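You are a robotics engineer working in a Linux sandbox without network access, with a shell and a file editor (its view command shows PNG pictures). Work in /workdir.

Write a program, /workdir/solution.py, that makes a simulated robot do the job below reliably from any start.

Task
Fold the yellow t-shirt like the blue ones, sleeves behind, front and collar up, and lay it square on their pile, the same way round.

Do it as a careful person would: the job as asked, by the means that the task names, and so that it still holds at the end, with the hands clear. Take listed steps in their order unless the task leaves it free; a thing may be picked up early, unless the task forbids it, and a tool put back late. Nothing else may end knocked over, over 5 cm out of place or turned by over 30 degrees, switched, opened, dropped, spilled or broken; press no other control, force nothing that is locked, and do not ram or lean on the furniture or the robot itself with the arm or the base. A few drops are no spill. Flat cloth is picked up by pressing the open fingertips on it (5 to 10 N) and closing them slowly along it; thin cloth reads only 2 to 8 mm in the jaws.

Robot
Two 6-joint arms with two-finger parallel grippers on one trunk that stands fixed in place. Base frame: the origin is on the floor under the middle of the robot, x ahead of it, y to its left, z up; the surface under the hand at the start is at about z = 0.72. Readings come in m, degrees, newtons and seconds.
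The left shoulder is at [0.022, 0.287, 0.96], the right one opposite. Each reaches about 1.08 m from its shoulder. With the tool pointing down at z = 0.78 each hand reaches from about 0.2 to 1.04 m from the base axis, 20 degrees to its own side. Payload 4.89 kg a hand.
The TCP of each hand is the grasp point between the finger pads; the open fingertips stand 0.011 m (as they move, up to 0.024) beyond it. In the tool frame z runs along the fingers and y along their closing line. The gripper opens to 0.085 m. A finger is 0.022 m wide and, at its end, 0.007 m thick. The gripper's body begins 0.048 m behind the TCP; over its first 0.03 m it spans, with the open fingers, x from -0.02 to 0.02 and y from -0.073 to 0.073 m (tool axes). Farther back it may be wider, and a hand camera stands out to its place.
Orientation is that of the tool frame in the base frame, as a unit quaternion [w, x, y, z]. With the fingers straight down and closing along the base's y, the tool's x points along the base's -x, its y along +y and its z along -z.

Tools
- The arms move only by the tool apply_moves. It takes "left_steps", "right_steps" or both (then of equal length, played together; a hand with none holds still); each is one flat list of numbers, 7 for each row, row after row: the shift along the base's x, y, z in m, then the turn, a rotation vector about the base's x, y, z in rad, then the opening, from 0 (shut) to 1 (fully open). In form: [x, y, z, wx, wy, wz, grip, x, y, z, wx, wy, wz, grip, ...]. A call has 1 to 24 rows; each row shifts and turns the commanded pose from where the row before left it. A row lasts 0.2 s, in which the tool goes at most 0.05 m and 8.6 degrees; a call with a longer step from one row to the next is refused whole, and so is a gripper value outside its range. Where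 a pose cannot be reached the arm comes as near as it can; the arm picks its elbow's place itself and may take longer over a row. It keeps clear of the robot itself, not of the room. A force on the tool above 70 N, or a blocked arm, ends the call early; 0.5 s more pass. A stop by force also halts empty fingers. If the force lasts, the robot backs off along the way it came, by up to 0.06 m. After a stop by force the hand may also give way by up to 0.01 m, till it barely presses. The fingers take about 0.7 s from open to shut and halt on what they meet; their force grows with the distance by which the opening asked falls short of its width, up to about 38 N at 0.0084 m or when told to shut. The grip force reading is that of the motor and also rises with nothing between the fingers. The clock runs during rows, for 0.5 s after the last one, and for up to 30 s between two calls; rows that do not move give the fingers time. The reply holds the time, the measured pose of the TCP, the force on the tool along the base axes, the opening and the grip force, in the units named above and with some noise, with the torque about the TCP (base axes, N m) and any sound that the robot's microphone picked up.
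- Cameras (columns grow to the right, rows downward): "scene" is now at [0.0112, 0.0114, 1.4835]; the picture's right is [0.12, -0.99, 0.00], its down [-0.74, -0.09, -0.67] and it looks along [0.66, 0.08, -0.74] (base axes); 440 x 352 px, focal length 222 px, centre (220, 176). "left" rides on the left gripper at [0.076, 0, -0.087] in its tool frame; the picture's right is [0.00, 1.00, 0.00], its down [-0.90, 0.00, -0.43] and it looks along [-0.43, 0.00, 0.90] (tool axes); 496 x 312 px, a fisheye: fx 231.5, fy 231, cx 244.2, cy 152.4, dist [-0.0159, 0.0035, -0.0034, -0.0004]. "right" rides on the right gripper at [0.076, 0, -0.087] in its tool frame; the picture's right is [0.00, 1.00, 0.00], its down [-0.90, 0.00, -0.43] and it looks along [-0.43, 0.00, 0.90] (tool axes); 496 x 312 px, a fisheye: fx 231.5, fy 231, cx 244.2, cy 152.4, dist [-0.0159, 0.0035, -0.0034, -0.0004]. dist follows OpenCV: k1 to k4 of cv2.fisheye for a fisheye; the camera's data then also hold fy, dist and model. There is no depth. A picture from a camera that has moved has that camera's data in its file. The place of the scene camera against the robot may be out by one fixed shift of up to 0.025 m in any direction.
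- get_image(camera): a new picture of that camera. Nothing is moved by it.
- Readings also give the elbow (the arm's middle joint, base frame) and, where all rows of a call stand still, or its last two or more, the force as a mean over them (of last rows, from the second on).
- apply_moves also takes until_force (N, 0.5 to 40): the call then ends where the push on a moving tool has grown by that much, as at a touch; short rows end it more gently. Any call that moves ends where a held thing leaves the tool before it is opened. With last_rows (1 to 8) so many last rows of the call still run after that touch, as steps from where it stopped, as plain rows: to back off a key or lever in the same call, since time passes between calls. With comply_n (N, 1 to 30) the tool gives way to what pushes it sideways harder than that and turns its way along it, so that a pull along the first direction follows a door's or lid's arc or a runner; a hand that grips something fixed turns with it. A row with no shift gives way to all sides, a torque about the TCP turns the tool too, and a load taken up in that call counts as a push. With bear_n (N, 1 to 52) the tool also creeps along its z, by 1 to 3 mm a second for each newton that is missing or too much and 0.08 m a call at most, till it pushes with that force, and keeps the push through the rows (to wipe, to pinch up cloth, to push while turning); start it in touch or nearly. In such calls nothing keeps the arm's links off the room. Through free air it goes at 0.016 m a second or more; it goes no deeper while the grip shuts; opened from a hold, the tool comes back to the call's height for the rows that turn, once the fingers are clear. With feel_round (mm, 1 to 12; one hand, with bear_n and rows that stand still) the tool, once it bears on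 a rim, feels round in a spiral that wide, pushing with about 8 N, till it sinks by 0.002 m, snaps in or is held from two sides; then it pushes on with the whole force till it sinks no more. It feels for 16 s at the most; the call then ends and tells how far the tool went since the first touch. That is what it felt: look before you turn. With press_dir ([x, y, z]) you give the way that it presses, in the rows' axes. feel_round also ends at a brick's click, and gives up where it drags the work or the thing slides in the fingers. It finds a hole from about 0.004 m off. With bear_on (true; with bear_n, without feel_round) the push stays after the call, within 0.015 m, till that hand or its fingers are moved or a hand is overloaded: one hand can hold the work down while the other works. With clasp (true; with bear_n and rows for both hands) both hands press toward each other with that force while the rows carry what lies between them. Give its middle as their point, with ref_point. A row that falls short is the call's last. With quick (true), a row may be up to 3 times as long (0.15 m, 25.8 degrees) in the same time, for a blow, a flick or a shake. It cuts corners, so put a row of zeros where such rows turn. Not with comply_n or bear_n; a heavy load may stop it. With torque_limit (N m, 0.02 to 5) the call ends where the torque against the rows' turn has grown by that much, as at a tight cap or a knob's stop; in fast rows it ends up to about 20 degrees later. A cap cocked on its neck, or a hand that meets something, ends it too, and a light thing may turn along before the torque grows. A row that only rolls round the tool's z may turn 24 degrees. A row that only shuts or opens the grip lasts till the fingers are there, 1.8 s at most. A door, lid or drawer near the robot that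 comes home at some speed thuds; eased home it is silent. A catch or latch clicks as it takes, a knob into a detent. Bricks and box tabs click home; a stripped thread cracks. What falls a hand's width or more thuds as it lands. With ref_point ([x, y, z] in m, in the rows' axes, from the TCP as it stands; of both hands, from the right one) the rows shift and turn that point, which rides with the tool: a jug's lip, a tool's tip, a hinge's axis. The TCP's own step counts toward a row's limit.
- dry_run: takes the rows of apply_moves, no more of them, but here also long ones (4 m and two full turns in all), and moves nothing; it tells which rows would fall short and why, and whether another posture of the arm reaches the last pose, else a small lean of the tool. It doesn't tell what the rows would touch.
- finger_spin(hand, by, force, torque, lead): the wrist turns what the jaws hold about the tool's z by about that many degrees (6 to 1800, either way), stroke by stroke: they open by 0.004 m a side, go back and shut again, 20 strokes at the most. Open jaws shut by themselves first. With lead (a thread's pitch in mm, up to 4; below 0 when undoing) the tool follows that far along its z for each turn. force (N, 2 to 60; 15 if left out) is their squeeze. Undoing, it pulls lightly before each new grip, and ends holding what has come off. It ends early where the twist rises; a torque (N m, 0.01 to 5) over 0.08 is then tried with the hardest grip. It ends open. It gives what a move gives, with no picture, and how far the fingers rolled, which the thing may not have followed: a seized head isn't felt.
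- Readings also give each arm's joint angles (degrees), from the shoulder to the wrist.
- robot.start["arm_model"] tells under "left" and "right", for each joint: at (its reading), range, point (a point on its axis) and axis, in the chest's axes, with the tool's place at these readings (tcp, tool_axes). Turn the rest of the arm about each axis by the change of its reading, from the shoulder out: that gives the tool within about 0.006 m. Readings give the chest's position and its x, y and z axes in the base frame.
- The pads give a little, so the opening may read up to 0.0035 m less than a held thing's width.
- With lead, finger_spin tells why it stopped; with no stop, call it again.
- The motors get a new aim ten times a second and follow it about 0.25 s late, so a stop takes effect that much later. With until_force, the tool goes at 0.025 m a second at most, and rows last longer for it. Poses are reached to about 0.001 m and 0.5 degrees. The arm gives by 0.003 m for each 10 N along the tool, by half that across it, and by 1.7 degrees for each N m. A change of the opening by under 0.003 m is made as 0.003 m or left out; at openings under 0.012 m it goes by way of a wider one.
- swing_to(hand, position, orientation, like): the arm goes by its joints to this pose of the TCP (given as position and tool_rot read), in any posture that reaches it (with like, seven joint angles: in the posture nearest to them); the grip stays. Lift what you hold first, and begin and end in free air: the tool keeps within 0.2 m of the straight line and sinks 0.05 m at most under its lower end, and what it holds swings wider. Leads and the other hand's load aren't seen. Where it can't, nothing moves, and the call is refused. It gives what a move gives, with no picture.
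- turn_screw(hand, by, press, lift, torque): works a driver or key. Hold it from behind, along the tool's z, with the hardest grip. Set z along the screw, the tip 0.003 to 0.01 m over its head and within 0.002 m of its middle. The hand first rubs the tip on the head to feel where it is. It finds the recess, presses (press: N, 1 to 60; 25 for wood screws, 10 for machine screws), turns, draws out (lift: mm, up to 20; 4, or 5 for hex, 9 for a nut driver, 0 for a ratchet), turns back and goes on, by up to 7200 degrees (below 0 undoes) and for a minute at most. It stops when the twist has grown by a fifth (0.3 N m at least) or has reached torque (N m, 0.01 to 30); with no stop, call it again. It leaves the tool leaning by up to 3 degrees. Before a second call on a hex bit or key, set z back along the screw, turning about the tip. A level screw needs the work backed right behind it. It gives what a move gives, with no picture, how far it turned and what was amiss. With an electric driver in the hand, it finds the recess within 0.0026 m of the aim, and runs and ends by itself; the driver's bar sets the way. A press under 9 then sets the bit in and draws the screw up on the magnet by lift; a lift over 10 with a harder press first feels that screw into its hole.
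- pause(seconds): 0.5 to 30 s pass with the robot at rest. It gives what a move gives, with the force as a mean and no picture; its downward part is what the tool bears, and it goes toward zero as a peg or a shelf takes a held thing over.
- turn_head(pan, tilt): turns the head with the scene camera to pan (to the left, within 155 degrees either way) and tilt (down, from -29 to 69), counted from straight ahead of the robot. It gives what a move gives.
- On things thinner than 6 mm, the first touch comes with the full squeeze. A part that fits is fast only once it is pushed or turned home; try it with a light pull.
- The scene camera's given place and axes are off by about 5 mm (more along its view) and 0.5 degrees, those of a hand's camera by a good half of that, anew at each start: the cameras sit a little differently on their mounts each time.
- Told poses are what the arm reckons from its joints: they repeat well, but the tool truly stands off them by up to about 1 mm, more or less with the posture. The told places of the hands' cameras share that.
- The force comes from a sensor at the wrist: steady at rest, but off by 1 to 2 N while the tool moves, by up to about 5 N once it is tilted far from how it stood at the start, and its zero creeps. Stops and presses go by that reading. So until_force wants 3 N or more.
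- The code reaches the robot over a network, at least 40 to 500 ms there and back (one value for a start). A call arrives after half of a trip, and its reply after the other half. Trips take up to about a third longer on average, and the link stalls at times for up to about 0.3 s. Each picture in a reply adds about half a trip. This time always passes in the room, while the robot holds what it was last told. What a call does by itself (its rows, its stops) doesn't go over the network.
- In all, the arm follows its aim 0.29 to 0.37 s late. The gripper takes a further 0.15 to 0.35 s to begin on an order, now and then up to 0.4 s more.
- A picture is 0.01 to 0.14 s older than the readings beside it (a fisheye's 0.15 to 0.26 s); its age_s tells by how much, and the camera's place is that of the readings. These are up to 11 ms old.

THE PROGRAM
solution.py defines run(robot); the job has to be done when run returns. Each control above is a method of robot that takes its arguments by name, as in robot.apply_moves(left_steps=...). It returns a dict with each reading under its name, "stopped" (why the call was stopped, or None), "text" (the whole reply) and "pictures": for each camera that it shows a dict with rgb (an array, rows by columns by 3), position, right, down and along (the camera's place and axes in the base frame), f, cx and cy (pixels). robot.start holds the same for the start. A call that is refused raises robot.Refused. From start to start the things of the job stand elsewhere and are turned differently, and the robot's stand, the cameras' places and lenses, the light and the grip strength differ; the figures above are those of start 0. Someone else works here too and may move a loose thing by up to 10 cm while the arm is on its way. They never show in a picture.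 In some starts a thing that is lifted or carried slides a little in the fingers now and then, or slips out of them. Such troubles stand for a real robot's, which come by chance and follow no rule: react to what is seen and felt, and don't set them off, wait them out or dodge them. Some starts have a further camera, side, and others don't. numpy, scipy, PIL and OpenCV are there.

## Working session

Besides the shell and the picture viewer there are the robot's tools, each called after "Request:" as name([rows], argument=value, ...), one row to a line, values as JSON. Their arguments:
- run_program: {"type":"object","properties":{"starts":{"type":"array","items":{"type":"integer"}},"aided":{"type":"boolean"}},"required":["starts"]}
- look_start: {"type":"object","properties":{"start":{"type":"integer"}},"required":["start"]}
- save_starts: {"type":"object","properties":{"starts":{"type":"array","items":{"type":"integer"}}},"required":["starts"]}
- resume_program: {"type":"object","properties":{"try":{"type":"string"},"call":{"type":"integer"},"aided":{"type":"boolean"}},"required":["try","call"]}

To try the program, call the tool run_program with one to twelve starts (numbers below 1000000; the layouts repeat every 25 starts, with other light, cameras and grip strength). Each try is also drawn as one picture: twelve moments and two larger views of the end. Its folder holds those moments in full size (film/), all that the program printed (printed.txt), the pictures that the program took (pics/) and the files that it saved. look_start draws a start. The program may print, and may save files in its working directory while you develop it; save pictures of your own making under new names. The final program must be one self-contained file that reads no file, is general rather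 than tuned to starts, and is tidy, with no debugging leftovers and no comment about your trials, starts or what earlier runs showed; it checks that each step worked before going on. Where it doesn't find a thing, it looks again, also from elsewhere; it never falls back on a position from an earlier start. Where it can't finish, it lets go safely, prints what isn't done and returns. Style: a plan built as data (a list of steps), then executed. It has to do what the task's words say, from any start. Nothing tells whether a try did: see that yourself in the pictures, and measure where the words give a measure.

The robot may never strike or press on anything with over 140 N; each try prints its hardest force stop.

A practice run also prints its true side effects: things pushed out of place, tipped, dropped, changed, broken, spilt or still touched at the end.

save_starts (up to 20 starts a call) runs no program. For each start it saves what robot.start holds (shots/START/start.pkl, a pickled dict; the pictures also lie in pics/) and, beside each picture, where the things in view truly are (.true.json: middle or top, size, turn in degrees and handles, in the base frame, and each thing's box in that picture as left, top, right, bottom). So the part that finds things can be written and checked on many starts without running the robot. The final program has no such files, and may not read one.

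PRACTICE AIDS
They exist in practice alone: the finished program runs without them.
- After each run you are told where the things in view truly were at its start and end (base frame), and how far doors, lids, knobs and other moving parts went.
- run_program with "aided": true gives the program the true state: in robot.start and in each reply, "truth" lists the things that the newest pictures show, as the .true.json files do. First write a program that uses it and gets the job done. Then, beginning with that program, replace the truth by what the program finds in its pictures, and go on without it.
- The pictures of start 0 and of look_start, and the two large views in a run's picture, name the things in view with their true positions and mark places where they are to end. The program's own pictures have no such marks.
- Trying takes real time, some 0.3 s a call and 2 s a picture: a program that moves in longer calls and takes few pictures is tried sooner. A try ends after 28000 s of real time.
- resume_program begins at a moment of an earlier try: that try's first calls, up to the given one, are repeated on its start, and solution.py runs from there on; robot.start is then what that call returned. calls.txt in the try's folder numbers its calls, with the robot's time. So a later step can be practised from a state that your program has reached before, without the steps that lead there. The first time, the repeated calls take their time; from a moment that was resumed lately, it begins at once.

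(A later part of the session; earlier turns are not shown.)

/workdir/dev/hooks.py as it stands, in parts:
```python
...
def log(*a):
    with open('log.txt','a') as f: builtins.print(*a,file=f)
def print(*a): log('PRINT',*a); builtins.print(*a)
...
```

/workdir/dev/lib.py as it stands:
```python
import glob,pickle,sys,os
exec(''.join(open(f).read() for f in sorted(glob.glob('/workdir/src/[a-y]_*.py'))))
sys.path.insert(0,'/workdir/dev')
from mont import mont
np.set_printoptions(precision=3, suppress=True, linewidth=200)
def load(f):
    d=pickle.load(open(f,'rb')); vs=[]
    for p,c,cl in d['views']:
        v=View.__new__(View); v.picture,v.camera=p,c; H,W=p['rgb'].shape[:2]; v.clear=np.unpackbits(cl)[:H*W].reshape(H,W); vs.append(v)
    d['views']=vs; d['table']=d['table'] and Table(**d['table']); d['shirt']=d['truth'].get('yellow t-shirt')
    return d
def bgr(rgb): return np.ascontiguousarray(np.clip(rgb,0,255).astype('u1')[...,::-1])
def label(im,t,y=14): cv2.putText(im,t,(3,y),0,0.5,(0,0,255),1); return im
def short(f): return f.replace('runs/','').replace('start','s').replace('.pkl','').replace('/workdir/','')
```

```bash
cd /workdir; ls runs | tail -50; nproc; cat dev/mock.py | head -150
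```

```text
024_start4
024_start5
024_start6
024_start8
024_start9
025_start14
026_start3
027_start1
027_start10
027_start11
027_start14
027_start15
027_start17
027_start18
027_start2
027_start20
027_start22
027_start7
027_start9
028_start10
028_start11
028_start13
028_start14
028_start16
028_start18
028_start19
028_start20
028_start21
028_start22
028_start7
028_start9
029_start22
030_start22
031_start0
031_start1
031_start10
031_start11
031_start13
031_start16
031_start19
031_start20
031_start21
031_start3
031_start7
031_start9
032_start22
033_start22
034_start22
035_start22
036_start22
2
import sys,pickle,time,os,json
exec(open('/workdir/solution.py').read())
L=pickle.load(open('/workdir/dev/layouts.pkl','rb'))
L[9]=dict(table=vars(Table(heading(np.radians(-45)),.48,1.225,-.8,.6)),pile=np.array([.148,-.877]),ahead=heading(np.radians(-59)))
L[7]=dict(table=vars(Table(heading(np.radians(45)),.433,1.18,-.84,.557)),pile=np.array([.9,.14]),ahead=heading(np.radians(25)))
L[10]=dict(table=vars(Table(heading(np.radians(45)),.48,1.23,-.65,.75)),pile=np.array([.88,.11]),ahead=heading(np.radians(65)))
L[12]['table'].update(right=-.65,left=.75)
L[16]=dict(table=pickle.load(open('/workdir/runs/028_start16/v01_lay_by_far_tips.pkl','rb'))['table'])
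for n,(c,a) in pickle.load(open('/workdir/dev/piles.pkl','rb')).items(): L[n].update(pile=c,ahead=a)
HALF=np.array([(0,.012),(.025,.009),(.046,0),(.137,.045),(.248,.108),(.203,.188),(.162,.176),(.159,.43),(0,.43)])
TEE=np.vstack([HALF,(HALF*[-1,1])[::-1]])
def texture(poly,up,seams,col=(215,185,50)):
    px=lambda p:np.round((np.asarray(p)+[.4,.1])*1000).astype(np.int32)
    m=np.zeros((800,800),'u1'); cv2.fillPoly(m,[px(poly)],1); t=np.zeros((800,800,3),'u1'); t[:]=col
    for k,s in {**YOKE,**TAIL}.items():
        n=k if isinstance(k,str) else k[0]
        if s.kind=='seam' and n in seams and (up or n!='front neck'): cv2.polylines(t,[px(s.points)],False,tuple(int(c*.7) for c in col),3)
    return t,m
ALL=('back neck','front neck','armhole','stitch')
rect=lambda w,a,b:[(-w,a),(w,a),(w,b),(-w,b)]
class Mock:
    class Refused(Exception): pass
    def __init__(s,n):
        s.start=pickle.load(open(f'/workdir/shots/{n}/start.pkl','rb')); d=L[n]
        s.table=Table(**d['table']); s.pile=Frame(d['pile']+.11*d['ahead'],d['ahead']); s.ptex=texture(rect(.09,0,.215),1,ALL[:2],(120,160,200))
        s.r={k:v for k,v in s.start.items() if k!='pictures'}; s.r['text']=''
        c=np.array(json.load(open(f'/workdir/shots/{n}/pics/000_scene.true.json'))['things'][0]['centre'][:2])
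        s.set(Frame(c,heading(1.)),rect(.08,-.09,.1),0,()); s.held={h:False for h in HANDS}
    def set(s,frame,poly,up,seams,z=0.724): s.frame,s.poly,s.up,s.seams,s.z=frame,np.array(poly),up,seams,z; s.tex=texture(poly,up,seams)
    def R(s,h): w,x,y,z=s.r[h+'_tool_rot']; return Rotation.from_quat([x,y,z,w])
    def rep(s): return dict(s.r)
    def apply_moves(s,left_steps=None,right_steps=None,quick=False,until_force=None,bear_n=None,**kw):
        s.r['stopped']=None; steps={h:np.array(v).reshape(-1,7) for h,v in (('left',left_steps),('right',right_steps)) if v}
        assert len({len(v) for v in steps.values()})==1 and len(next(iter(steps.values())))<=24
        for i in range(len(next(iter(steps.values())))):
            for h,rows in steps.items():
                r=rows[i]; assert norm(r[:3])<=(.15 if quick else .05) and np.degrees(norm(r[3:6]))<=(25.8 if quick else 8.6) and 0<=r[6]<=1
                p=np.array(s.r[h+'_position'])+r[:3]; R=Rotation.from_rotvec(r[3:6])*s.R(h); x,y,z,w=R.as_quat(); ax=R.apply([0,0,1]); tip=p+SHUT_TIPS*ax
                st=strain(h,tip,unit(ax[:2])*np.arccos(min(1,-ax[2])))
                if st>0.02: builtins.print('  REACH',s.r['t'],h,p,st)
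                if tip[2]<0.705: builtins.print('  LOW',s.r['t'],h,tip)
                if radius(h,p)<0.33: builtins.print('  NEAR',s.r['t'],h,tip)
                rel=wrap(bearing(-R.apply([1,0,0])[:2])-bearing(outward(h,p))-SIDE[h]*0.2)
                if abs(rel)>2.9: builtins.print('  J6',s.r['t'],h,rel)
                s.r[h+'_position']=list(p); s.r[h+'_tool_rot']=[w,x,y,z]; s.r[h+'_opening']=max(r[6]*.085,.003)
                if until_force and r[2]<-.003 and tip[2]<0.724: s.r['stopped']='touch'
            ax={h:s.R(h).apply([0,0,1]) for h in HANDS}
            g=arm_gap({h:s.r[h+'_position']+SHUT_TIPS*ax[h] for h in HANDS},{h:unit(ax[h][:2])*np.arccos(min(1,-ax[h][2])) for h in HANDS})
            if g<0.003: builtins.print('  GAP',round(s.r['t'],1),round(float(g),3),[x.name for x in traceback.extract_stack()[-8:-4]])
            s.r['t']+=0.2*(4 if until_force else 1)
        s.r['t']+=0.7; return s.rep()
    def turn_head(s,**kw): return s.rep()
    def pause(s,seconds): return s.rep()
    def get_image(s,camera):
        p=dict(s.start['pictures'][camera]); s.r['t']+=.3
        if camera in HANDS:
            R=s.R(camera); p.update(position=np.array(s.r[camera+'_position'])+R.apply([.076,0,-.087]),right=R.apply([0,1,0]),down=R.apply([-.9036,0,-.4283]),along=R.apply([-.4283,0,.9036]))
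        H,W=p['rgb'].shape[:2]; d=rays(p,*np.meshgrid(np.arange(W)*1.,np.arange(H)*1.))
        on=lambda z:np.asarray(p['position'])[:2]+d[...,:2]*((z-p['position'][2])/np.minimum(d[...,2],-1e-3))[...,None]
        rgb=np.where((s.table.margin(on(.72))>0)[...,None],(150,150,152),(110,100,85)).astype('u1')
        for fr,(t,m),z in ((s.pile,s.ptex,.762),(s.frame,s.tex,s.z)):
            x,y=fr.local(on(z)); u,v=((x+.4)*1000).astype('f4'),((y+.1)*1000).astype('f4')
            rgb=np.where(cv2.remap(m,u,v,cv2.INTER_NEAREST)[...,None]>0,cv2.remap(cv2.GaussianBlur(t,(0,0),1),u,v,cv2.INTER_LINEAR),rgb)
        p['rgb']=rgb
        return dict(s.rep(),pictures={camera:p})
def caller(): return [x.name for x in traceback.extract_stack()]
_ld=Job.lay_down
def wrapped(self,lay,low=0.012):
    _ld(self,lay,low); c=caller(); m=SPY[0]._r
    if 'trail' in c: m.set(Frame(lay.end,lay.way),rect(.06,-.03,.44),0,())
    elif 'turn_over' in c: m.set(Frame(lay.end-.195*lay.way,-lay.way),rect(.093,0,.228),1,ALL[:2],.73)
    elif 'lay_by_end' in c: m.set(Frame(lay.end+.07*lay.way,lay.way) if lay.hang<.38 else Frame(lay.end-.4*lay.way,-lay.way),np.clip(TEE,[-.2,-1],1),int(not m.up),ALL)
    else:
        a=heading(bearing(lay.way)+RNG.choice([0.5,-.5,2.6,3.7])); m.set(Frame(lay.end-.14*lay.way+.16*a,a),np.clip(TEE,-1,[1,.3]),RNG.integers(2),ALL)
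Job.lay_down=wrapped
_fo=Job.fold_over
def wrapped(self,targets,*a,**k):
    m=SPY[0]._r; x=m.frame.local(self.arms.pose[list(targets)[0]].position[:2])[0]; _fo(self,targets,*a,**k)
    if 'fold_hem' in caller(): m.set(m.frame,rect(.09,0,.21),0,(),.73)
    else:
        p=m.poly.copy(); sg=np.sign(x); p[:,0]=sg*np.minimum(p[:,0]*sg,.088); m.set(m.frame,p,0,ALL)
Job.fold_over=wrapped
_sl=Job.slide
def wrapped(self,hand,spot,stops):
    _sl(self,hand,spot,stops); m=SPY[0]._r; x,y=m.frame.local(spot); end,turn=stops[-1]; f=Frame(end,heading(bearing(m.frame.ahead)+turn)); m.frame=Frame(f.place(-x,-y),f.ahead)
Job.slide=wrapped
_tow=Job.tow
def wrapped(self,hand,side,goal,heights):
    _tow(self,hand,side,goal,heights); m=SPY[0]._r; on='draw_onto_pile' in caller(); m.n=getattr(m,'n',0)+1
    a=heading(bearing(goal.ahead)+0.2*(m.n==1)); m.frame=Frame(goal.origin+.108*a,a); m.z=.772 if on else .73
Job.tow=wrapped
os.makedirs('/tmp/mock',exist_ok=True)
for n in map(int,sys.argv[1:]):
    os.makedirs(f'/tmp/mock/{n}',exist_ok=True); os.chdir(f'/tmp/mock/{n}'); os.system('rm -f *'); SAVED[0]=0; RNG=np.random.default_rng(n)
    m=Mock(n); builtins.print('== start',n); t=time.process_time(); run(m); builtins.print('cpu',round(time.process_time()-t))
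```

```bash
cd /workdir; grep -n -B12 -A25 "would meet" runs/031_start9/log.txt | head -90 | cut -c1-260
```

```text
148-  area 0.130 hidden 0
149-< find M([ 0.92  -0.246],20,s0.74 colla0.86 back 0.68 front0.05 shoul0.79 shoul0.88 armho0.76 armho0.41)
150-< shoulders_free True
151-< flat_shirt F([ 0.921 -0.247],18.3)
152-> [80 227s] fold_side 1 True 
153-> [80 227s] pinch {right:Grip(edge=[ 0.728 -0.078] inward=[ 0.313 -0.95 ] bite=0.026 rake=0.070 top=0.015 outside=0.012 turn=0.000 force=4.500 stiffness=1.000) left:Grip(edge=[ 0.502 -0.239] inward=[ 0.313 -0.95 ] bite=0.020 rake=0.070 top=0.015 outside=0.
154-  81 232.2 fold/pinch/squeeze/travel/travel l[ 0.501 -0.241  0.761] F[-0.1 -0.3  0.8] o31.9 r[ 0.736 -0.083  0.762] F[0.2 0.7 0.4] o37.6  stops so far: 1
155-  82 234.1 fold_side/fold/pinch/squeeze r[ 0.736 -0.083  0.747] F[0.3 0.4 1.3] o37.6 stopped in row 2 (right hand): the force on the tool changed by as much as was asked; the  stops so far: 1
156-  83 236.1 fold_side/fold/pinch/squeeze l[ 0.501 -0.24   0.746] F[-0.3  0.7  1.5] o31.9 stopped in row 2 (left hand): the force on the tool changed by as much as was asked; the c stops so far: 1
157-  84 238.2 fold_side/fold/pinch/squeeze l[ 0.505 -0.256  0.745] F[-0.2  1.8  6.4] o2.7 r[ 0.739 -0.101  0.747] F[0.  1.8 5.9] o3.4  stops so far: 1
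158-> [84 238s] fold_over {right:Throw(target=[ 0.803 -0.312] height=0.012 wipe=0.035) left:Throw(target=[ 0.529 -0.322] height=0.012 wipe=0.015)} 0.220 
159-  85 241.1 fold_side/fold/fold_over l[ 0.526 -0.325  0.754] F[-0.4 -0.3  0.6] o2.7 r[ 0.81  -0.319  0.751] F[-0.6 -0.5  1.4] o3.4  stops so far: 1
160:  86 243.0 see_in_place/see/look/travel/travel l[ 0.53  -0.34   0.782] F[-1.7  0.2  0.5] o29.6 r[ 0.824 -0.357  0.795] F[-0.8  0.   1. ] o29.6  left hand out of reach, approached as far as the arm can: row 4 (row 4: the arm would meet the other arm; short 
161-SETBACK ('the left hand did not get where it was sent',) ['see:998', 'look:990', 'travel:965', 'travel:412', 'move:359']
162-PRINT Could not fold the first sleeve behind: the left hand did not get where it was sent.
163:  87 244.8 _run_code/recover/release_all l[ 0.53  -0.34   0.794] F[-0.8  0.2  0.2] o29.6 r[ 0.824 -0.357  0.833] F[-0.9  0.2  1.5] o29.6  left hand out of reach, approached as far as the arm can: row 4 (row 4: the arm would meet the other arm; short by 0.0
164-SETBACK ('the left hand did not get where it was sent',) ['run:1768', 'run:1675', 'recover:1383', 'release_all:1097', 'move:359']
165-PRINT Could not spread the shirt out: the left hand did not get where it was sent.
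166:  88 246.7 _run_code/recover/release_all l[ 0.531 -0.34   0.808] F[-0.9  0.1  1. ] o29.6 r[ 0.825 -0.357  0.873] F[-1.3 -0.2  0.9] o29.6  left hand out of reach, approached as far as the arm can: row 4 (row 4: the arm would meet the other arm; short by 0.0
167-SETBACK ('the left hand did not get where it was sent',) ['run:1768', 'run:1675', 'recover:1383', 'release_all:1097', 'move:359']
168-PRINT Could not spread the shirt out: the left hand did not get where it was sent.
169:  89 248.5 _run_code/recover/release_all l[ 0.53  -0.34   0.818] F[-0.4 -0.1  0.3] o29.6 r[ 0.825 -0.357  0.912] F[-0.7 -0.6  1. ] o29.6  left hand out of reach, approached as far as the arm can: row 4 (row 4: the arm would meet the other arm; short by 0.0
170-SETBACK ('the left hand did not get where it was sent',) ['run:1768', 'run:1675', 'recover:1383', 'release_all:1097', 'move:359']
171-PRINT Could not spread the shirt out: the left hand did not get where it was sent.
172:  90 250.3 _run_code/recover/release_all l[ 0.531 -0.34   0.822] F[-1.1  0.1  0.6] o29.6  left hand out of reach, approached as far as the arm can: row 4 (row 4: the arm would meet the other arm; short by 0.036 m and 1.0 degrees) stops so far: 1
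173-SETBACK ('the left hand did not get where it was sent',) ['run:1768', 'run:1675', 'recover:1383', 'release_all:1097', 'move:359']
174-PRINT Could not spread the shirt out: the left hand did not get where it was sent.
175:  91 251.9 _run_code/recover/release_all l[ 0.531 -0.34   0.822] F[-0.7 -0.1  0.4] o29.6  left hand out of reach, approached as far as the arm can: row 3 (row 3: the arm would meet the other arm; short by 0.004 m and 0.0 degrees) stops so far: 1
176-SETBACK ('the left hand did not get where it was sent',) ['run:1768', 'run:1675', 'recover:1383', 'release_all:1097', 'move:359']
177-PRINT Could not spread the shirt out: the left hand did not get where it was sent.
178:  92 253.5 _run_code/recover/release_all l[ 0.531 -0.34   0.822] F[-0.6  0.1  0.4] o29.6  left hand out of reach, approached as far as the arm can: row 3 (row 3: the arm would meet the other arm; short by 0.004 m and 0.0 degrees) stops so far: 1
179-SETBACK ('the left hand did not get where it was sent',) ['run:1768', 'run:1675', 'recover:1383', 'release_all:1097', 'move:359']
180-PRINT Could not spread the shirt out: the left hand did not get where it was sent.
181:  93 255.1 _run_code/recover/release_all l[ 0.531 -0.34   0.822] F[-0.4  0.   0.4] o29.6  left hand out of reach, approached as far as the arm can: row 3 (row 3: the arm would meet the other arm; short by 0.004 m and 0.0 degrees) stops so far: 1
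182-SETBACK ('the left hand did not get where it was sent',) ['run:1768', 'run:1675', 'recover:1383', 'release_all:1097', 'move:359']
183-PRINT Could not spread the shirt out: the left hand did not get where it was sent.
184:  94 256.7 _run_code/recover/release_all l[ 0.531 -0.34   0.822] F[-0.7  0.1  0.3] o29.6  left hand out of reach, approached as far as the arm can: row 3 (row 3: the arm would meet the other arm; short by 0.004 m and 0.0 degrees) stops so far: 1
185-SETBACK ('the left hand did not get where it was sent',) ['run:1768', 'run:1675', 'recover:1383', 'release_all:1097', 'move:359']
186-PRINT Could not spread the shirt out: the left hand did not get where it was sent.
187:  95 258.3 _run_module_as_main/_run_code/release_all l[ 0.531 -0.34   0.822] F[-0.4 -0.2  0.6] o29.6  left hand out of reach, approached as far as the arm can: row 3 (row 3: the arm would meet the other arm; short by 0.004 m and 0.0 degrees) stops so far: 
188-SETBACK ('the left hand did not get where it was sent',) ['<module>:74', 'run:1768', 'run:1684', 'release_all:1097', 'move:359']
189-PRINT Not done: spread the shirt out; fold the first sleeve behind; fold the second sleeve behind; fold the hem up; lay it front up on the pile; see that it is neat; see that it lies square.
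190-END 95 258.3
```

```bash
cd /workdir; grep -E "^>|^<|SETBACK|area|END" runs/031_start1/log.txt | cut -c1-220; grep -n "leant" runs/0[23]*/log.txt runs/0[23]*/printed.txt 2>/dev/null | cut -c1-250 | head -20
```

```text
> [0 0s] survey 
< find_table Table(inward=[ 1.    -0.004] near=0.430 far=1.205 right=-0.704 left=0.711)
> [7 8s] spread_out 
< find M([0.646 0.066],20,s0.54 colla0.81 back 0.96 front0.25 shoul0.57 shoul0.42 armho0.00 armho0.06)
< shoulders_free False
< flat_shirt None
< find M([0.979 0.101],5,s0.27 hem0.33 stitc0.52 flank0.00 flank0.16)
> [7 8s] lay_by_far_tips 0 
> [7 8s] trail [0.614 0.039] 0.420 
> [7 8s] pinch {right:Grip(edge=[ 0.598 -0.095] inward=[0.352 0.936] bite=0.035 rake=0.070 top=0.040 outside=0.012 turn=0.000 force=4.500 stiffness=1.000)} 
> [10 16s] hoist Lay(end=[0.612 0.288] way=[-0.105  0.995] run=0.470 hang=0.420 offsets={right:0.000} splay=0.000 cost=0.013) 
  area 0.049 hidden 0
> [15 28s] trail [0.612 0.288] 0.470 
> [15 28s] pinch {right:Grip(edge=[ 0.668 -0.081] inward=[-0.083  0.997] bite=0.035 rake=0.070 top=0.020 outside=0.012 turn=0.000 force=4.500 stiffness=1.000)} 
> [18 35s] hoist Lay(end=[ 0.713 -0.188] way=[ 0.208 -0.978] run=0.526 hang=0.470 offsets={right:0.000} splay=0.000 cost=0.244) 
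  area 0.057 hidden 107
> [22 47s] pinch {left:Grip(edge=[0.553 0.216] inward=[ 0.215 -0.977] bite=0.035 rake=0.070 top=0.020 outside=0.012 turn=0.000 force=4.500 stiffness=1.000)} 
> [25 54s] hoist Lay(end=[0.838 0.113] way=[0.995 0.105] run=0.347 hang=0.310 offsets={left:0.195 right:-0.195} splay=0. cost=0.014) 
< pull_taut Lay(end=[0.838 0.113] way=[0.995 0.105] run=0.347 hang=0.310 offsets={left:0.227 right:-0.227} splay=0. cost=0.014)
  area 0.074 hidden 0
< find M([0.687 0.018],-145,s0.62 colla0.89 back 0.84 front0.15 shoul0.92 shoul0.48 armho0.16 armho0.10)
< shoulders_free True
< flat_shirt None
< find M([ 0.429 -0.24 ],-141,s0.16 hem0.00 stitc0.49 flank0.00 flank0.06)
> [31 68s] lay_by_end {left:Grip(edge=[0.648 0.144] inward=[0.819 0.574] bite=0.030 rake=0.070 top=0.015 outside=0.012 turn=0.000 force=4.500 stiffness=1.000) right:Grip(edge=[ 0.792 -0.061] inward=[0.819 0.574] bite=0.0
> [31 68s] pinch {left:Grip(edge=[0.648 0.144] inward=[0.819 0.574] bite=0.030 rake=0.070 top=0.015 outside=0.012 turn=-0.611 force=4.500 stiffness=1.000) right:Grip(edge=[ 0.792 -0.061] inward=[0.819 0.574] bite=0.030 r
> [35 78s] hoist Lay(end=[0.838 0.013] way=[1. 0.] run=0.402 hang=0.359 offsets={left:0.127 right:-0.127} splay=0. cost=0.292) 
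  area 0.073 hidden 0
< find M([0.879 0.021],10,s0.52 colla0.88 back 0.26 front0.21 shoul0.29 shoul0.78 armho0.48 armho0.20)
< shoulders_free False
< flat_shirt None
< find M([ 0.559 -0.169],-120,s0.44 hem0.78 stitc0.39 flank0.15 flank0.43)
> [40 91s] lay_by_far_tips 1 
> [40 91s] trail [0.959 0.062] 0.470 
> [40 91s] pinch {left:Grip(edge=[0.608 0.234] inward=[ 0.921 -0.39 ] bite=0.035 rake=0.070 top=0.020 outside=0.012 turn=0.000 force=4.500 stiffness=1.000)} 
> [43 99s] hoist Lay(end=[0.562 0.513] way=[-0.208  0.978] run=0.526 hang=0.470 offsets={left:0.000} splay=0.000 cost=0.121) 
  area 0.040 hidden 69
> [47 111s] pinch {right:Grip(edge=[0.626 0.079] inward=[-0.374  0.927] bite=0.035 rake=0.070 top=0.020 outside=0.012 turn=0.000 force=4.500 stiffness=1.000)} 
> [50 117s] hoist Lay(end=[0.838 0.188] way=[0.995 0.105] run=0.347 hang=0.310 offsets={left:0.197 right:-0.197} splay=0. cost=0.056) 
< pull_taut Lay(end=[0.838 0.188] way=[0.995 0.105] run=0.347 hang=0.310 offsets={left:0.234 right:-0.234} splay=0. cost=0.056)
  area 0.046 hidden 0
< find M([0.725 0.333],145,s0.47 colla0.77 back 0.50 front0.33 shoul0.69 shoul0.27 armho0.12 armho0.00)
< shoulders_free False
< flat_shirt None
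< find M([1.127 0.158],-25,s0.30 hem0.32 stitc0.51 flank0.00 flank0.32)
> [56 132s] lay_by_far_tips 2 
> [56 132s] trail [0.64  0.347] 0.420 
> [56 132s] pinch {right:Grip(edge=[ 0.871 -0.044] inward=[-0.38   0.925] bite=0.035 rake=0.070 top=0.020 outside=0.012 turn=0.000 force=4.500 stiffness=1.000)} 
> [59 139s] hoist Lay(end=[0.537 0.312] way=[-0.407  0.914] run=0.470 hang=0.420 offsets={right:0.000} splay=0.000 cost=0.056) 
  area 0.046 hidden 0
> [64 152s] trail [0.537 0.312] 0.470 
> [64 152s] pinch {right:Grip(edge=[ 0.768 -0.033] inward=[-0.363  0.932] bite=0.035 rake=0.070 top=0.020 outside=0.012 turn=0.000 force=4.500 stiffness=1.000)} 
> [67 159s] hoist Lay(end=[ 0.713 -0.188] way=[ 0.208 -0.978] run=0.526 hang=0.470 offsets={right:0.000} splay=0.000 cost=0.240) 
  area 0.049 hidden 97
> [71 171s] pinch {left:Grip(edge=[0.717 0.23 ] inward=[-0.206 -0.979] bite=0.035 rake=0.070 top=0.020 outside=0.012 turn=0.000 force=4.500 stiffness=1.000)} 
> [74 176s] hoist Lay(end=[0.812 0.062] way=[1. 0.] run=0.347 hang=0.310 offsets={left:0.187 right:-0.187} splay=0. cost=0.016) 
< pull_taut Lay(end=[0.812 0.062] way=[1. 0.] run=0.347 hang=0.310 offsets={left:0.223 right:-0.223} splay=0. cost=0.016)
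  area 0.074 hidden 0
< find M([ 0.667 -0.064],-145,s0.86 colla0.90 back 0.71 front0.76 shoul0.85 shoul0.80 armho0.12 armho0.82)
< shoulders_free True
< flat_shirt None
< find M([ 0.344 -0.041],-165,s0.12 hem0.00 stitc0.14 flank0.01 flank0.32)
> [80 191s] lay_by_end {left:Grip(edge=[0.629 0.062] inward=[0.819 0.574] bite=0.030 rake=0.070 top=0.015 outside=0.012 turn=0.000 force=4.500 stiffness=1.000) right:Grip(edge=[ 0.772 -0.143] inward=[0.819 0.574] bite=0.
> [80 191s] pinch {left:Grip(edge=[0.629 0.062] inward=[0.819 0.574] bite=0.030 rake=0.070 top=0.015 outside=0.012 turn=-0.611 force=4.500 stiffness=1.000) right:Grip(edge=[ 0.772 -0.143] inward=[0.819 0.574] bite=0.030 
> [84 202s] hoist Lay(end=[0.838 0.013] way=[1. 0.] run=0.402 hang=0.359 offsets={left:0.127 right:-0.127} splay=0. cost=0.273) 
  area 0.079 hidden 0
< find M([0.91  0.018],5,s0.63 colla0.86 back 0.69 front0.15 shoul0.89 shoul0.90 armho0.19 armho-0.09)
< shoulders_free True
< flat_shirt None
< find M([1.233 0.004],2,s0.25 hem0.04 stitc0.75 flank0.00 flank0.06)
> [89 216s] lay_by_end {left:Grip(edge=[0.858 0.139] inward=[-0.996 -0.087] bite=0.030 rake=0.070 top=0.015 outside=0.012 turn=0.000 force=4.500 stiffness=1.000) right:Grip(edge=[ 0.88 -0.11] inward=[-0.996 -0.087] bite=
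> [89 216s] pinch {left:Grip(edge=[0.858 0.139] inward=[-0.996 -0.087] bite=0.030 rake=0.070 top=0.015 outside=0.012 turn=-0.087 force=4.500 stiffness=1.000) right:Grip(edge=[ 0.88 -0.11] inward=[-0.996 -0.087] bite=0.03
> [93 225s] hoist Lay(end=[0.838 0.013] way=[1. 0.] run=0.402 hang=0.359 offsets={left:0.127 right:-0.127} splay=0. cost=0.277) 
  area 0.081 hidden 0
< find M([0.898 0.011],0,s0.58 colla0.85 back 0.78 front0.13 shoul0.71 shoul0.82 armho0.01 armho0.01)
< shoulders_free False
< flat_shirt None
< find M([ 0.656 -0.204],-105,s0.31 hem0.24 stitc0.56 flank0.34 flank0.02)
> [98 238s] lay_by_far_tips 3 
> [98 238s] trail [ 0.77 -0.12] 0.470 
> [98 238s] pinch {left:Grip(edge=[0.546 0.212] inward=[ 0.848 -0.529] bite=0.035 rake=0.070 top=0.020 outside=0.012 turn=0.000 force=4.500 stiffness=1.000)} 
> [101 246s] hoist Lay(end=[0.562 0.513] way=[-0.208  0.978] run=0.526 hang=0.470 offsets={left:0.000} splay=0.000 cost=0.116) 
  area 0.053 hidden 74
> [105 259s] pinch {right:Grip(edge=[0.634 0.053] inward=[-0.437  0.899] bite=0.035 rake=0.070 top=0.020 outside=0.012 turn=0.000 force=4.500 stiffness=1.000)} 
> [108 265s] hoist Lay(end=[0.838 0.188] way=[0.995 0.105] run=0.347 hang=0.310 offsets={left:0.211 right:-0.211} splay=0. cost=0.042) 
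< pull_taut Lay(end=[0.838 0.188] way=[0.995 0.105] run=0.347 hang=0.310 offsets={left:0.250 right:-0.250} splay=0. cost=0.042)
END 110 271.2
runs/024_start10/log.txt:201:  102 251.4 lay_by_far_tips/trail/hoist l[0.757 0.607 1.2  ] F[ 0.2  0.1 -0.5] o4.1 r[ 0.541 -0.42   1.085] F[ 0.  -0.3 -0.3] o85.2  the left wrist leant on something, up to 14 N
runs/031_start7/log.txt:230:  119 256.2 lay_by_far_tips/trail/hoist l[0.737 0.554 1.202] F[ 0.8 -0.3 -0.2] o4.8 r[ 0.54  -0.419  1.085] F[-1.2 -0.7 -0.3] o85.3 stopped in row 18 (left hand): the arm was blocked (hand on something outside); the comman
runs/031_start7/log.txt:233:  120 259.1 recover/see/look/travel/travel l[0.661 0.451 1.102] F[ 1.3 -1.   0.5] o85.3 r[0.633 0.17  1.13 ] F[-0.3 -0.2 -0.8] o85.3  the left wrist leant on something, up to 13 N stops so far: 1
runs/031_start9/log.txt:67:  35 99.2 lay_by_far_tips/trail/hoist l[0.539 0.465 1.085] F[-0.1  0.6  0.3] o85.1 r[ 0.765 -0.594  1.199] F[0.3 0.5 0. ] o3.4 stopped in row 19 (right hand): the arm was blocked; the commanded pose is now the measure the r
```

```bash
cd /workdir; cat dev/sheets.py; ls runs/031_start1/*.pkl; python dev/sheets.py 4 400 runs/031_start1/v*.pkl; sed -n 230,233p runs/031_start7/log.txt | cut -c1-600;  sed -n 67p runs/031_start9/log.txt | cut -c1-600
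```

```text
exec(open('/workdir/dev/lib.py').read())
cols,w=int(sys.argv[1]),int(sys.argv[2]); ims=[]; H=int(os.environ.get('H',150))
def face(t):
    c=np.array(t['own_corners'])[:,:2]; return 'up' if sum(c[i-1,0]*c[i,1]-c[i,0]*c[i-1,1] for i in range(4))>0 else 'dn'
for f in sys.argv[3:]:
    d=load(f)
    try: sh=Sheet(d['views'],d['centre'],d['table'],d.get('level',0.004))
    except Exception as e: print(f,e); continue
    m=(sh.points.min(0)+sh.points.max(0))/2
    c=sh.grid.pixel(m).astype(int).clip(H,sh.grid.size-H)-H; im=cv2.resize(bgr(sh.rgb[c[1]:c[1]+2*H,c[0]:c[0]+2*H]),(w,w),interpolation=cv2.INTER_CUBIC)
    t=d['shirt']
    if t and not os.environ.get('BARE'):
        for k,p in zip('12abN',t['own_corners']+[t['neck']]):
            q=((sh.grid.pixel(np.array(p[:2]))-c+.5)*w/2/H).astype(int); cv2.circle(im,tuple(q),2,(255,0,0),-1); cv2.putText(im,k,tuple(q+3),0,0.35,(255,0,0),1)
    cv2.putText(im,short(f).replace('lay_by_','')[1:]+' %s'%(t and face(t) or ''),(2,11),0,0.4,(0,0,255),1); ims.append(im)
mont(ims,'/workdir/pics/a.png',cols,w,w)
runs/031_start1/pile7.pkl
runs/031_start1/v01_lay_by_far_tips.pkl
runs/031_start1/v02_lay_by_far_tips.pkl
runs/031_start1/v03_lay_by_far_tips.pkl
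runs/031_start1/v04_lay_by_end.pkl
runs/031_start1/v05_lay_by_far_tips.pkl
runs/031_start1/v06_lay_by_far_tips.pkl
runs/031_start1/v07_lay_by_far_tips.pkl
runs/031_start1/v08_lay_by_far_tips.pkl
runs/031_start1/v09_lay_by_far_tips.pkl
runs/031_start1/v10_lay_by_end.pkl
runs/031_start1/v11_lay_by_end.pkl
runs/031_start1/v12_lay_by_far_tips.pkl
  119 256.2 lay_by_far_tips/trail/hoist l[0.737 0.554 1.202] F[ 0.8 -0.3 -0.2] o4.8 r[ 0.54  -0.419  1.085] F[-1.2 -0.7 -0.3] o85.3 stopped in row 18 (left hand): the arm was blocked (hand on something outside); the comman the left wrist leant on something, up to 205 N stops so far: 1
SETBACK ('the left hand did not get where it was sent',) ['wrapped:1733', 'trail:1467', 'wrapped:1733', 'hoist:1190', 'move:359']
PRINT Could not spread the shirt out: the left hand did not get where it was sent.
  120 259.1 recover/see/look/travel/travel l[0.661 0.451 1.102] F[ 1.3 -1.   0.5] o85.3 r[0.633 0.17  1.13 ] F[-0.3 -0.2 -0.8] o85.3  the left wrist leant on something, up to 13 N stops so far: 1
  35 99.2 lay_by_far_tips/trail/hoist l[0.539 0.465 1.085] F[-0.1  0.6  0.3] o85.1 r[ 0.765 -0.594  1.199] F[0.3 0.5 0. ] o3.4 stopped in row 19 (right hand): the arm was blocked; the commanded pose is now the measure the right wrist leant on something, up to 36 N stops so far: 1
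```

View /workdir/pics/a.png

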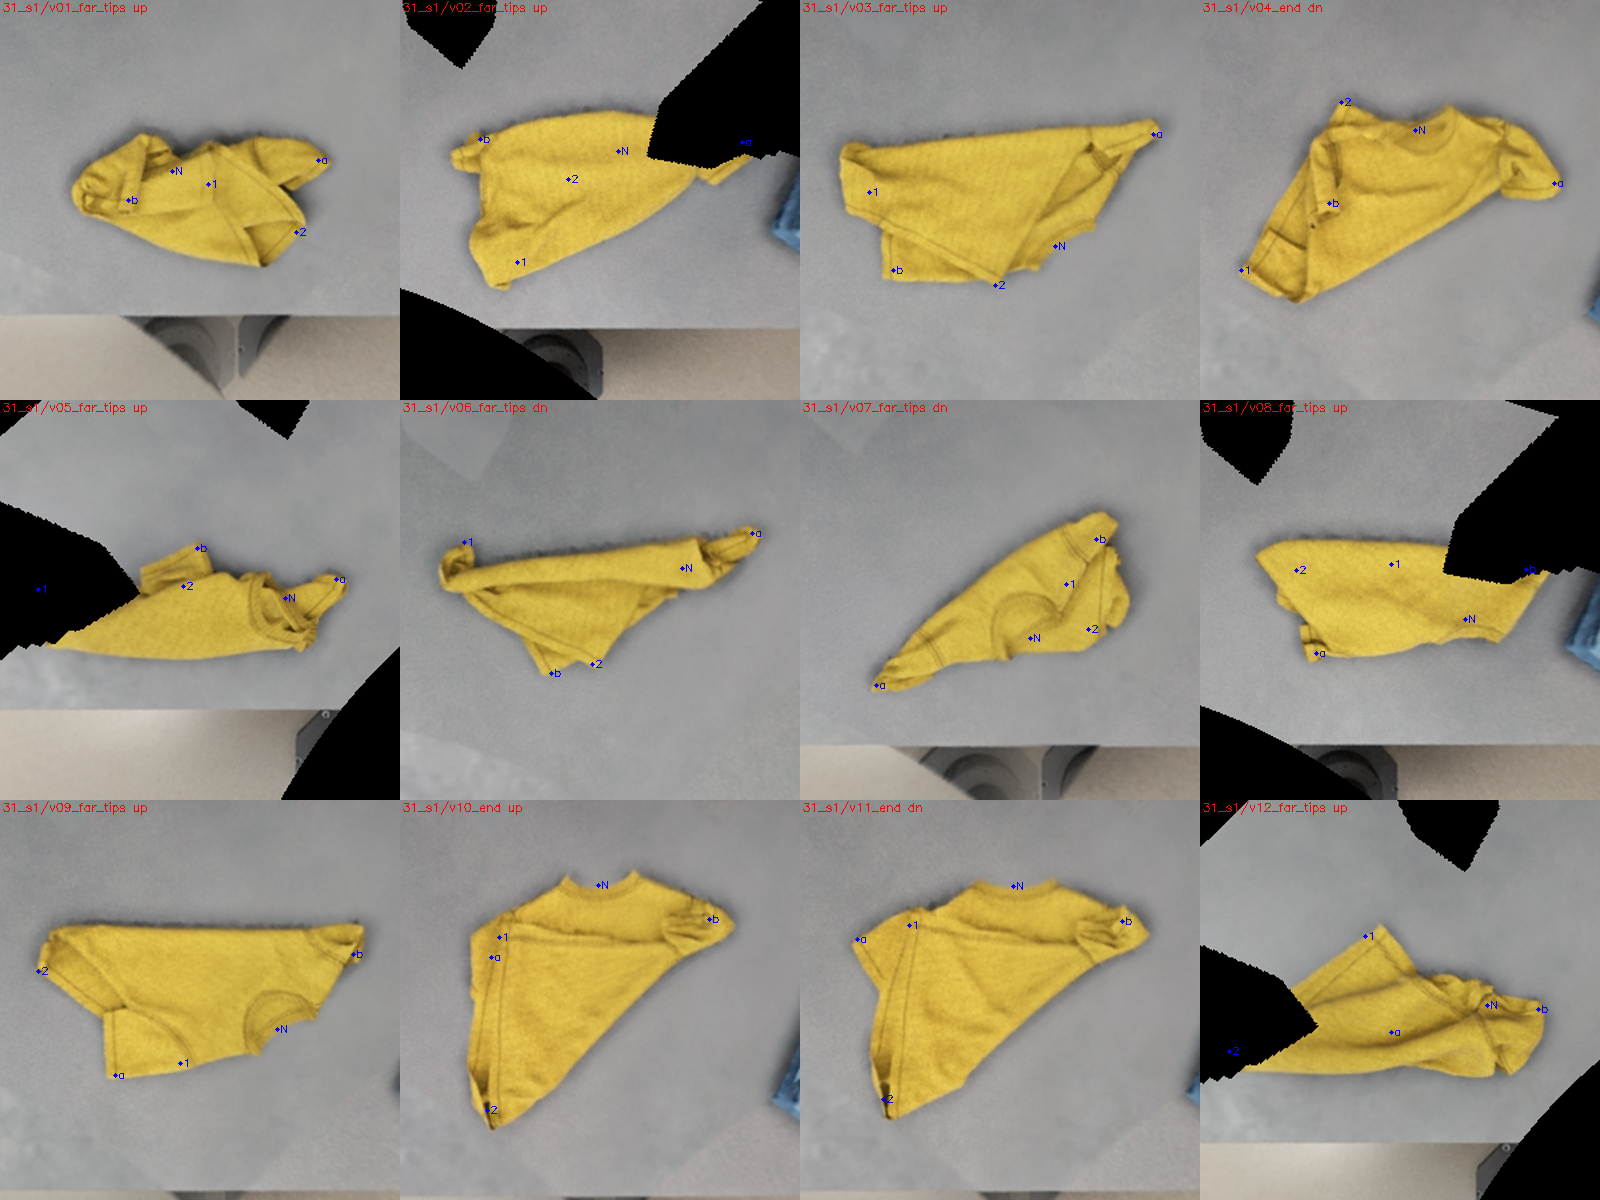

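```bash
cd /workdir; cat > dev/spread_stats.py <<'E'
import re,glob,sys
for d in sorted(glob.glob('/workdir/runs/0*_start*'),key=lambda d:(d.split('/')[-1][:3],int(d.split('start')[1]))):
    r=d.split('/')[-1]
    if r[:3] not in sys.argv[1:]: continue
    out=[]
    for l in open(d+'/log.txt'):
        if m:=re.match(r'> \[\d+ (\d+)s\] (lay_by_far_tips|lay_by_end|fold_side 1|fold_hem|turn_over|line_up|draw_onto_pile|draw_off_pile)(.*)',l):
            k=m[2]
            if k=='lay_by_end': k='S' if re.search(r'\} True',l) else 'H'
            k={'lay_by_far_tips':'T','fold_side 1':'|F@'+m[1],'fold_hem':'h','turn_over':'t','line_up':'l','draw_onto_pile':'d','draw_off_pile':'o'}.get(k,k); out.append([k,''])
        elif (m:=re.match(r'  area (\S+)',l)) and out and out[-1][0] in 'TSH': out[-1][1]=m[1][2:]
        elif (m:=re.match(r'  PACKET B\(.*\],(\S+),(\S+)x(\S+),',l)) and out: out[-1][1]='%sx%s'%(m[2][2:],m[3][2:])+('@%d'%float(m[1]) if out[-1][0]=='h' else '')
        elif l.startswith('SETBACK'): out.append(['!'+l[10:40].split("'")[0].replace('the ',''),''])
        elif l.startswith('END'): out.append(['END',l.split()[-1]])
    print(r.replace('_start',' s'),' '.join(a+b for a,b in out))
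E
python dev/spread_stats.py 024 027 028 031
```

```text
024 s0 T126 H140 |F@89 h178x202@-175 t181x213 l184x208 d192x213 END201.5
024 s1 T101 H144 |F@92 h190x204@177 t192x212 !shirt is not folded neatly T090 S130 |F@268 h END332.0
024 s2 T097 H133 S135 H139 |F@143 h205x200@-172 t209x203 !shirt is not folded neatly T084 S125 S END330.7
024 s3 T113 H142 |F@96 h203x194@178 t212x223 !shirt is not folded neatly T076 T074 T041 END332.7
024 s4 T098 S134 S134 H !right hand did not get whe H134 |F@149 h209x193@-170 t214x208 !shirt is not folded neatly T101 S130 S END332.9
024 s5 T112 H136 |F@88 h187x197@-178 t197x221 l197x222 d204x215 END199.2
024 s6 T108 H132 |F@92 h178x202@-173 t191x206 l195x203 d203x212 END208.4
024 s8 T119 H141 |F@98 h191x189@179 t229x210 !shirt is not folded neatly T099 S132 |F@257 h !left hand did not get wher !left hand did not get wher END323.9
024 s9 T100 S124 S126 T099 S121 T083 S130 S130 H END332.5
024 s10 T104 H139 S140 |F@128 h186x205@-6 t205x212 !shirt is not folded neatly T087 S130 S END334.6
024 s13 T084 S127 S127 T083 S116 H131 |F@196 h196x195@-175 t !cloth slipped out of f T048 END330.1
024 s14 T097 S135 H135 |F@113 h173x198@179 t190x209 l193x206 d189x207 !shirt is not folded neatly T086 S128 H !right hand did not get whe END332.1
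027 s1 T098 H144 |F@90 !side did not fold straight T099 S135 H142 |F@205 !side did not fold straight T END236.3
027 s2 T088 S129 H141 !shirt has shifted |F@130 h187x228@171 t196x237 l198x242 d END238.2
027 s7 T101 H137 S142 !shirt has shifted H138 S133 !left hand did not get wher !left hand did not get wher T067 T END238.4
027 s9 T083 S124 S123 !shirt has shifted T092 S126 !left hand did not get wher !right hand did not get whe END241.6
027 s10 T104 H139 S136 !left hand did not get wher !left hand did not get wher !left hand did not get wher T071 T END237.0
027 s11 T129 H143 !shirt has shifted H139 !shirt has shifted H136 !left hand did not get wher !left hand did not get wher T078 T END236.8
027 s14 T099 S133 H131 !shirt has shifted H128 !shirt has shifted S135 H132 !shirt has shifted S END235.2
027 s15 T117 H144 |F@97 h178x222@175 t192x237 l191x233 d194x239 !shirt does not lie square  !pile of blue shirts is not !pile of blue shirts is not END236.5
027 s17 T130 H140 |F@94 h189x215@-178 t189x224 !shirt is not folded neatly T069 T END238.4
027 s18 T092 S135 H130 !shirt has shifted S135 H134 !left hand did not get wher T043 END235.5
027 s20 T110 H136 !shirt has shifted S138 H127 !shirt has shifted S134 H140 |F@233 END237.9
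027 s22 T127 H135 !shirt has shifted S136 H129 !shirt has shifted S141 H133 END239.0
028 s7 T109 H139 S134 |F@114 h174x234@-16 t183x250 l189x247 d196x246 END228.1
028 s9 T109 S126 S134 H139 |F@159 h173x228@-162 t183x232 l !shirt is not folded neatly T END286.1
028 s10 T097 S131 |F@100 h171x235@-10 t192x260 l !shirt is not folded neatly T076 T END286.4
028 s11 T065 T104 H144 S140 |F@174 !fingers caught no cloth T078 S118 S END288.2
028 s13 T049 T130 H135 |F@148 h172x221@179 t180x240 l182x242 d202x246 !shirt is not folded neatly o192x236 l201x238 d END285.7
028 s14 T090 S127 H130 |F@114 h179x225@178 t185x232 l186x236 d194x238 END211.5
028 s16 T071 T052 T095 T075 T086 S126 |F@284 END287.6
028 s18 T097 S135 H132 |F@124 h173x223@-179 t179x234 l178x234 d188x236 END229.1
028 s19 T106 T083 S125 T081 T076 T074 T041 END287.3
028 s20 T109 H143 |F@96 !arms are in each other |F@103 !arms are in each other |F@110 !arms are in each other |F@118 !arms are in each other |F@125 !arms are in each other |F@133 !arms are in each other |F@140 !arms are in each other |F@148 !arms are in each other |F@155 !arms are in each other END155.3
028 s21 T109 H140 |F@95 h177x211@-178 t175x224 l177x221 d183x225 !shirt does not lie square  o181x224 l184x225 d194x222 END251.1
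028 s22 T129 H142 |F@100 h176x217@-176 t183x223 l182x219 d196x225 END212.2
031 s0 T102 H138 |F@93 h200x239@-16 !shirt is not folded neatly190x253 T084 S END270.3
031 s1 T074 S073 T046 T074 S079 S081 T053 END271.2
031 s3 T128 H135 |F@97 h193x212@-12 !shirt is not folded neatly161x260 T048 END270.9
031 s7 T099 H133 H128 S128 |F@137 h203x271@67 !shirt is not folded neatly182x269 T !left hand did not get wher T END270.2
031 s9 T059 T074 T099 S130 |F@227 !left hand did not get wher !left hand did not get wher !left hand did not get wher !left hand did not get wher !left hand did not get wher !left hand did not get wher !left hand did not get wher !left hand did not get wher !left hand did not get wher !left hand did not get wher END258.3
031 s10 T090 S130 |F@100 h165x261@49 !shirt is not folded neatly187x265 T058 END271.2
031 s11 T113 H145 |F@92 h167x210@13 !shirt does not lie square 161x220 !shirt is not folded neatly165x208 T END271.6
031 s13 T110 H139 |F@92 h186x233@37 !shirt is not folded neatly195x248 T060 T END270.3
031 s16 T087 T098 S134 H142 |F@161 h166x220@-71 !shirt is not folded neatly171x223 END271.1
031 s19 T057 T092 H127 |F@159 h176x234@-27 !shirt is not folded neatly183x237 T END271.6
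031 s20 T108 H110 T085 S132 H133 |F@186 h173x233@-14 !shirt is not folded neatly178x235 END272.3
031 s21 T112 H143 |F@94 h165x227@-18 !shirt does not lie square 176x224 !shirt does not lie square 184x225 END270.1
```

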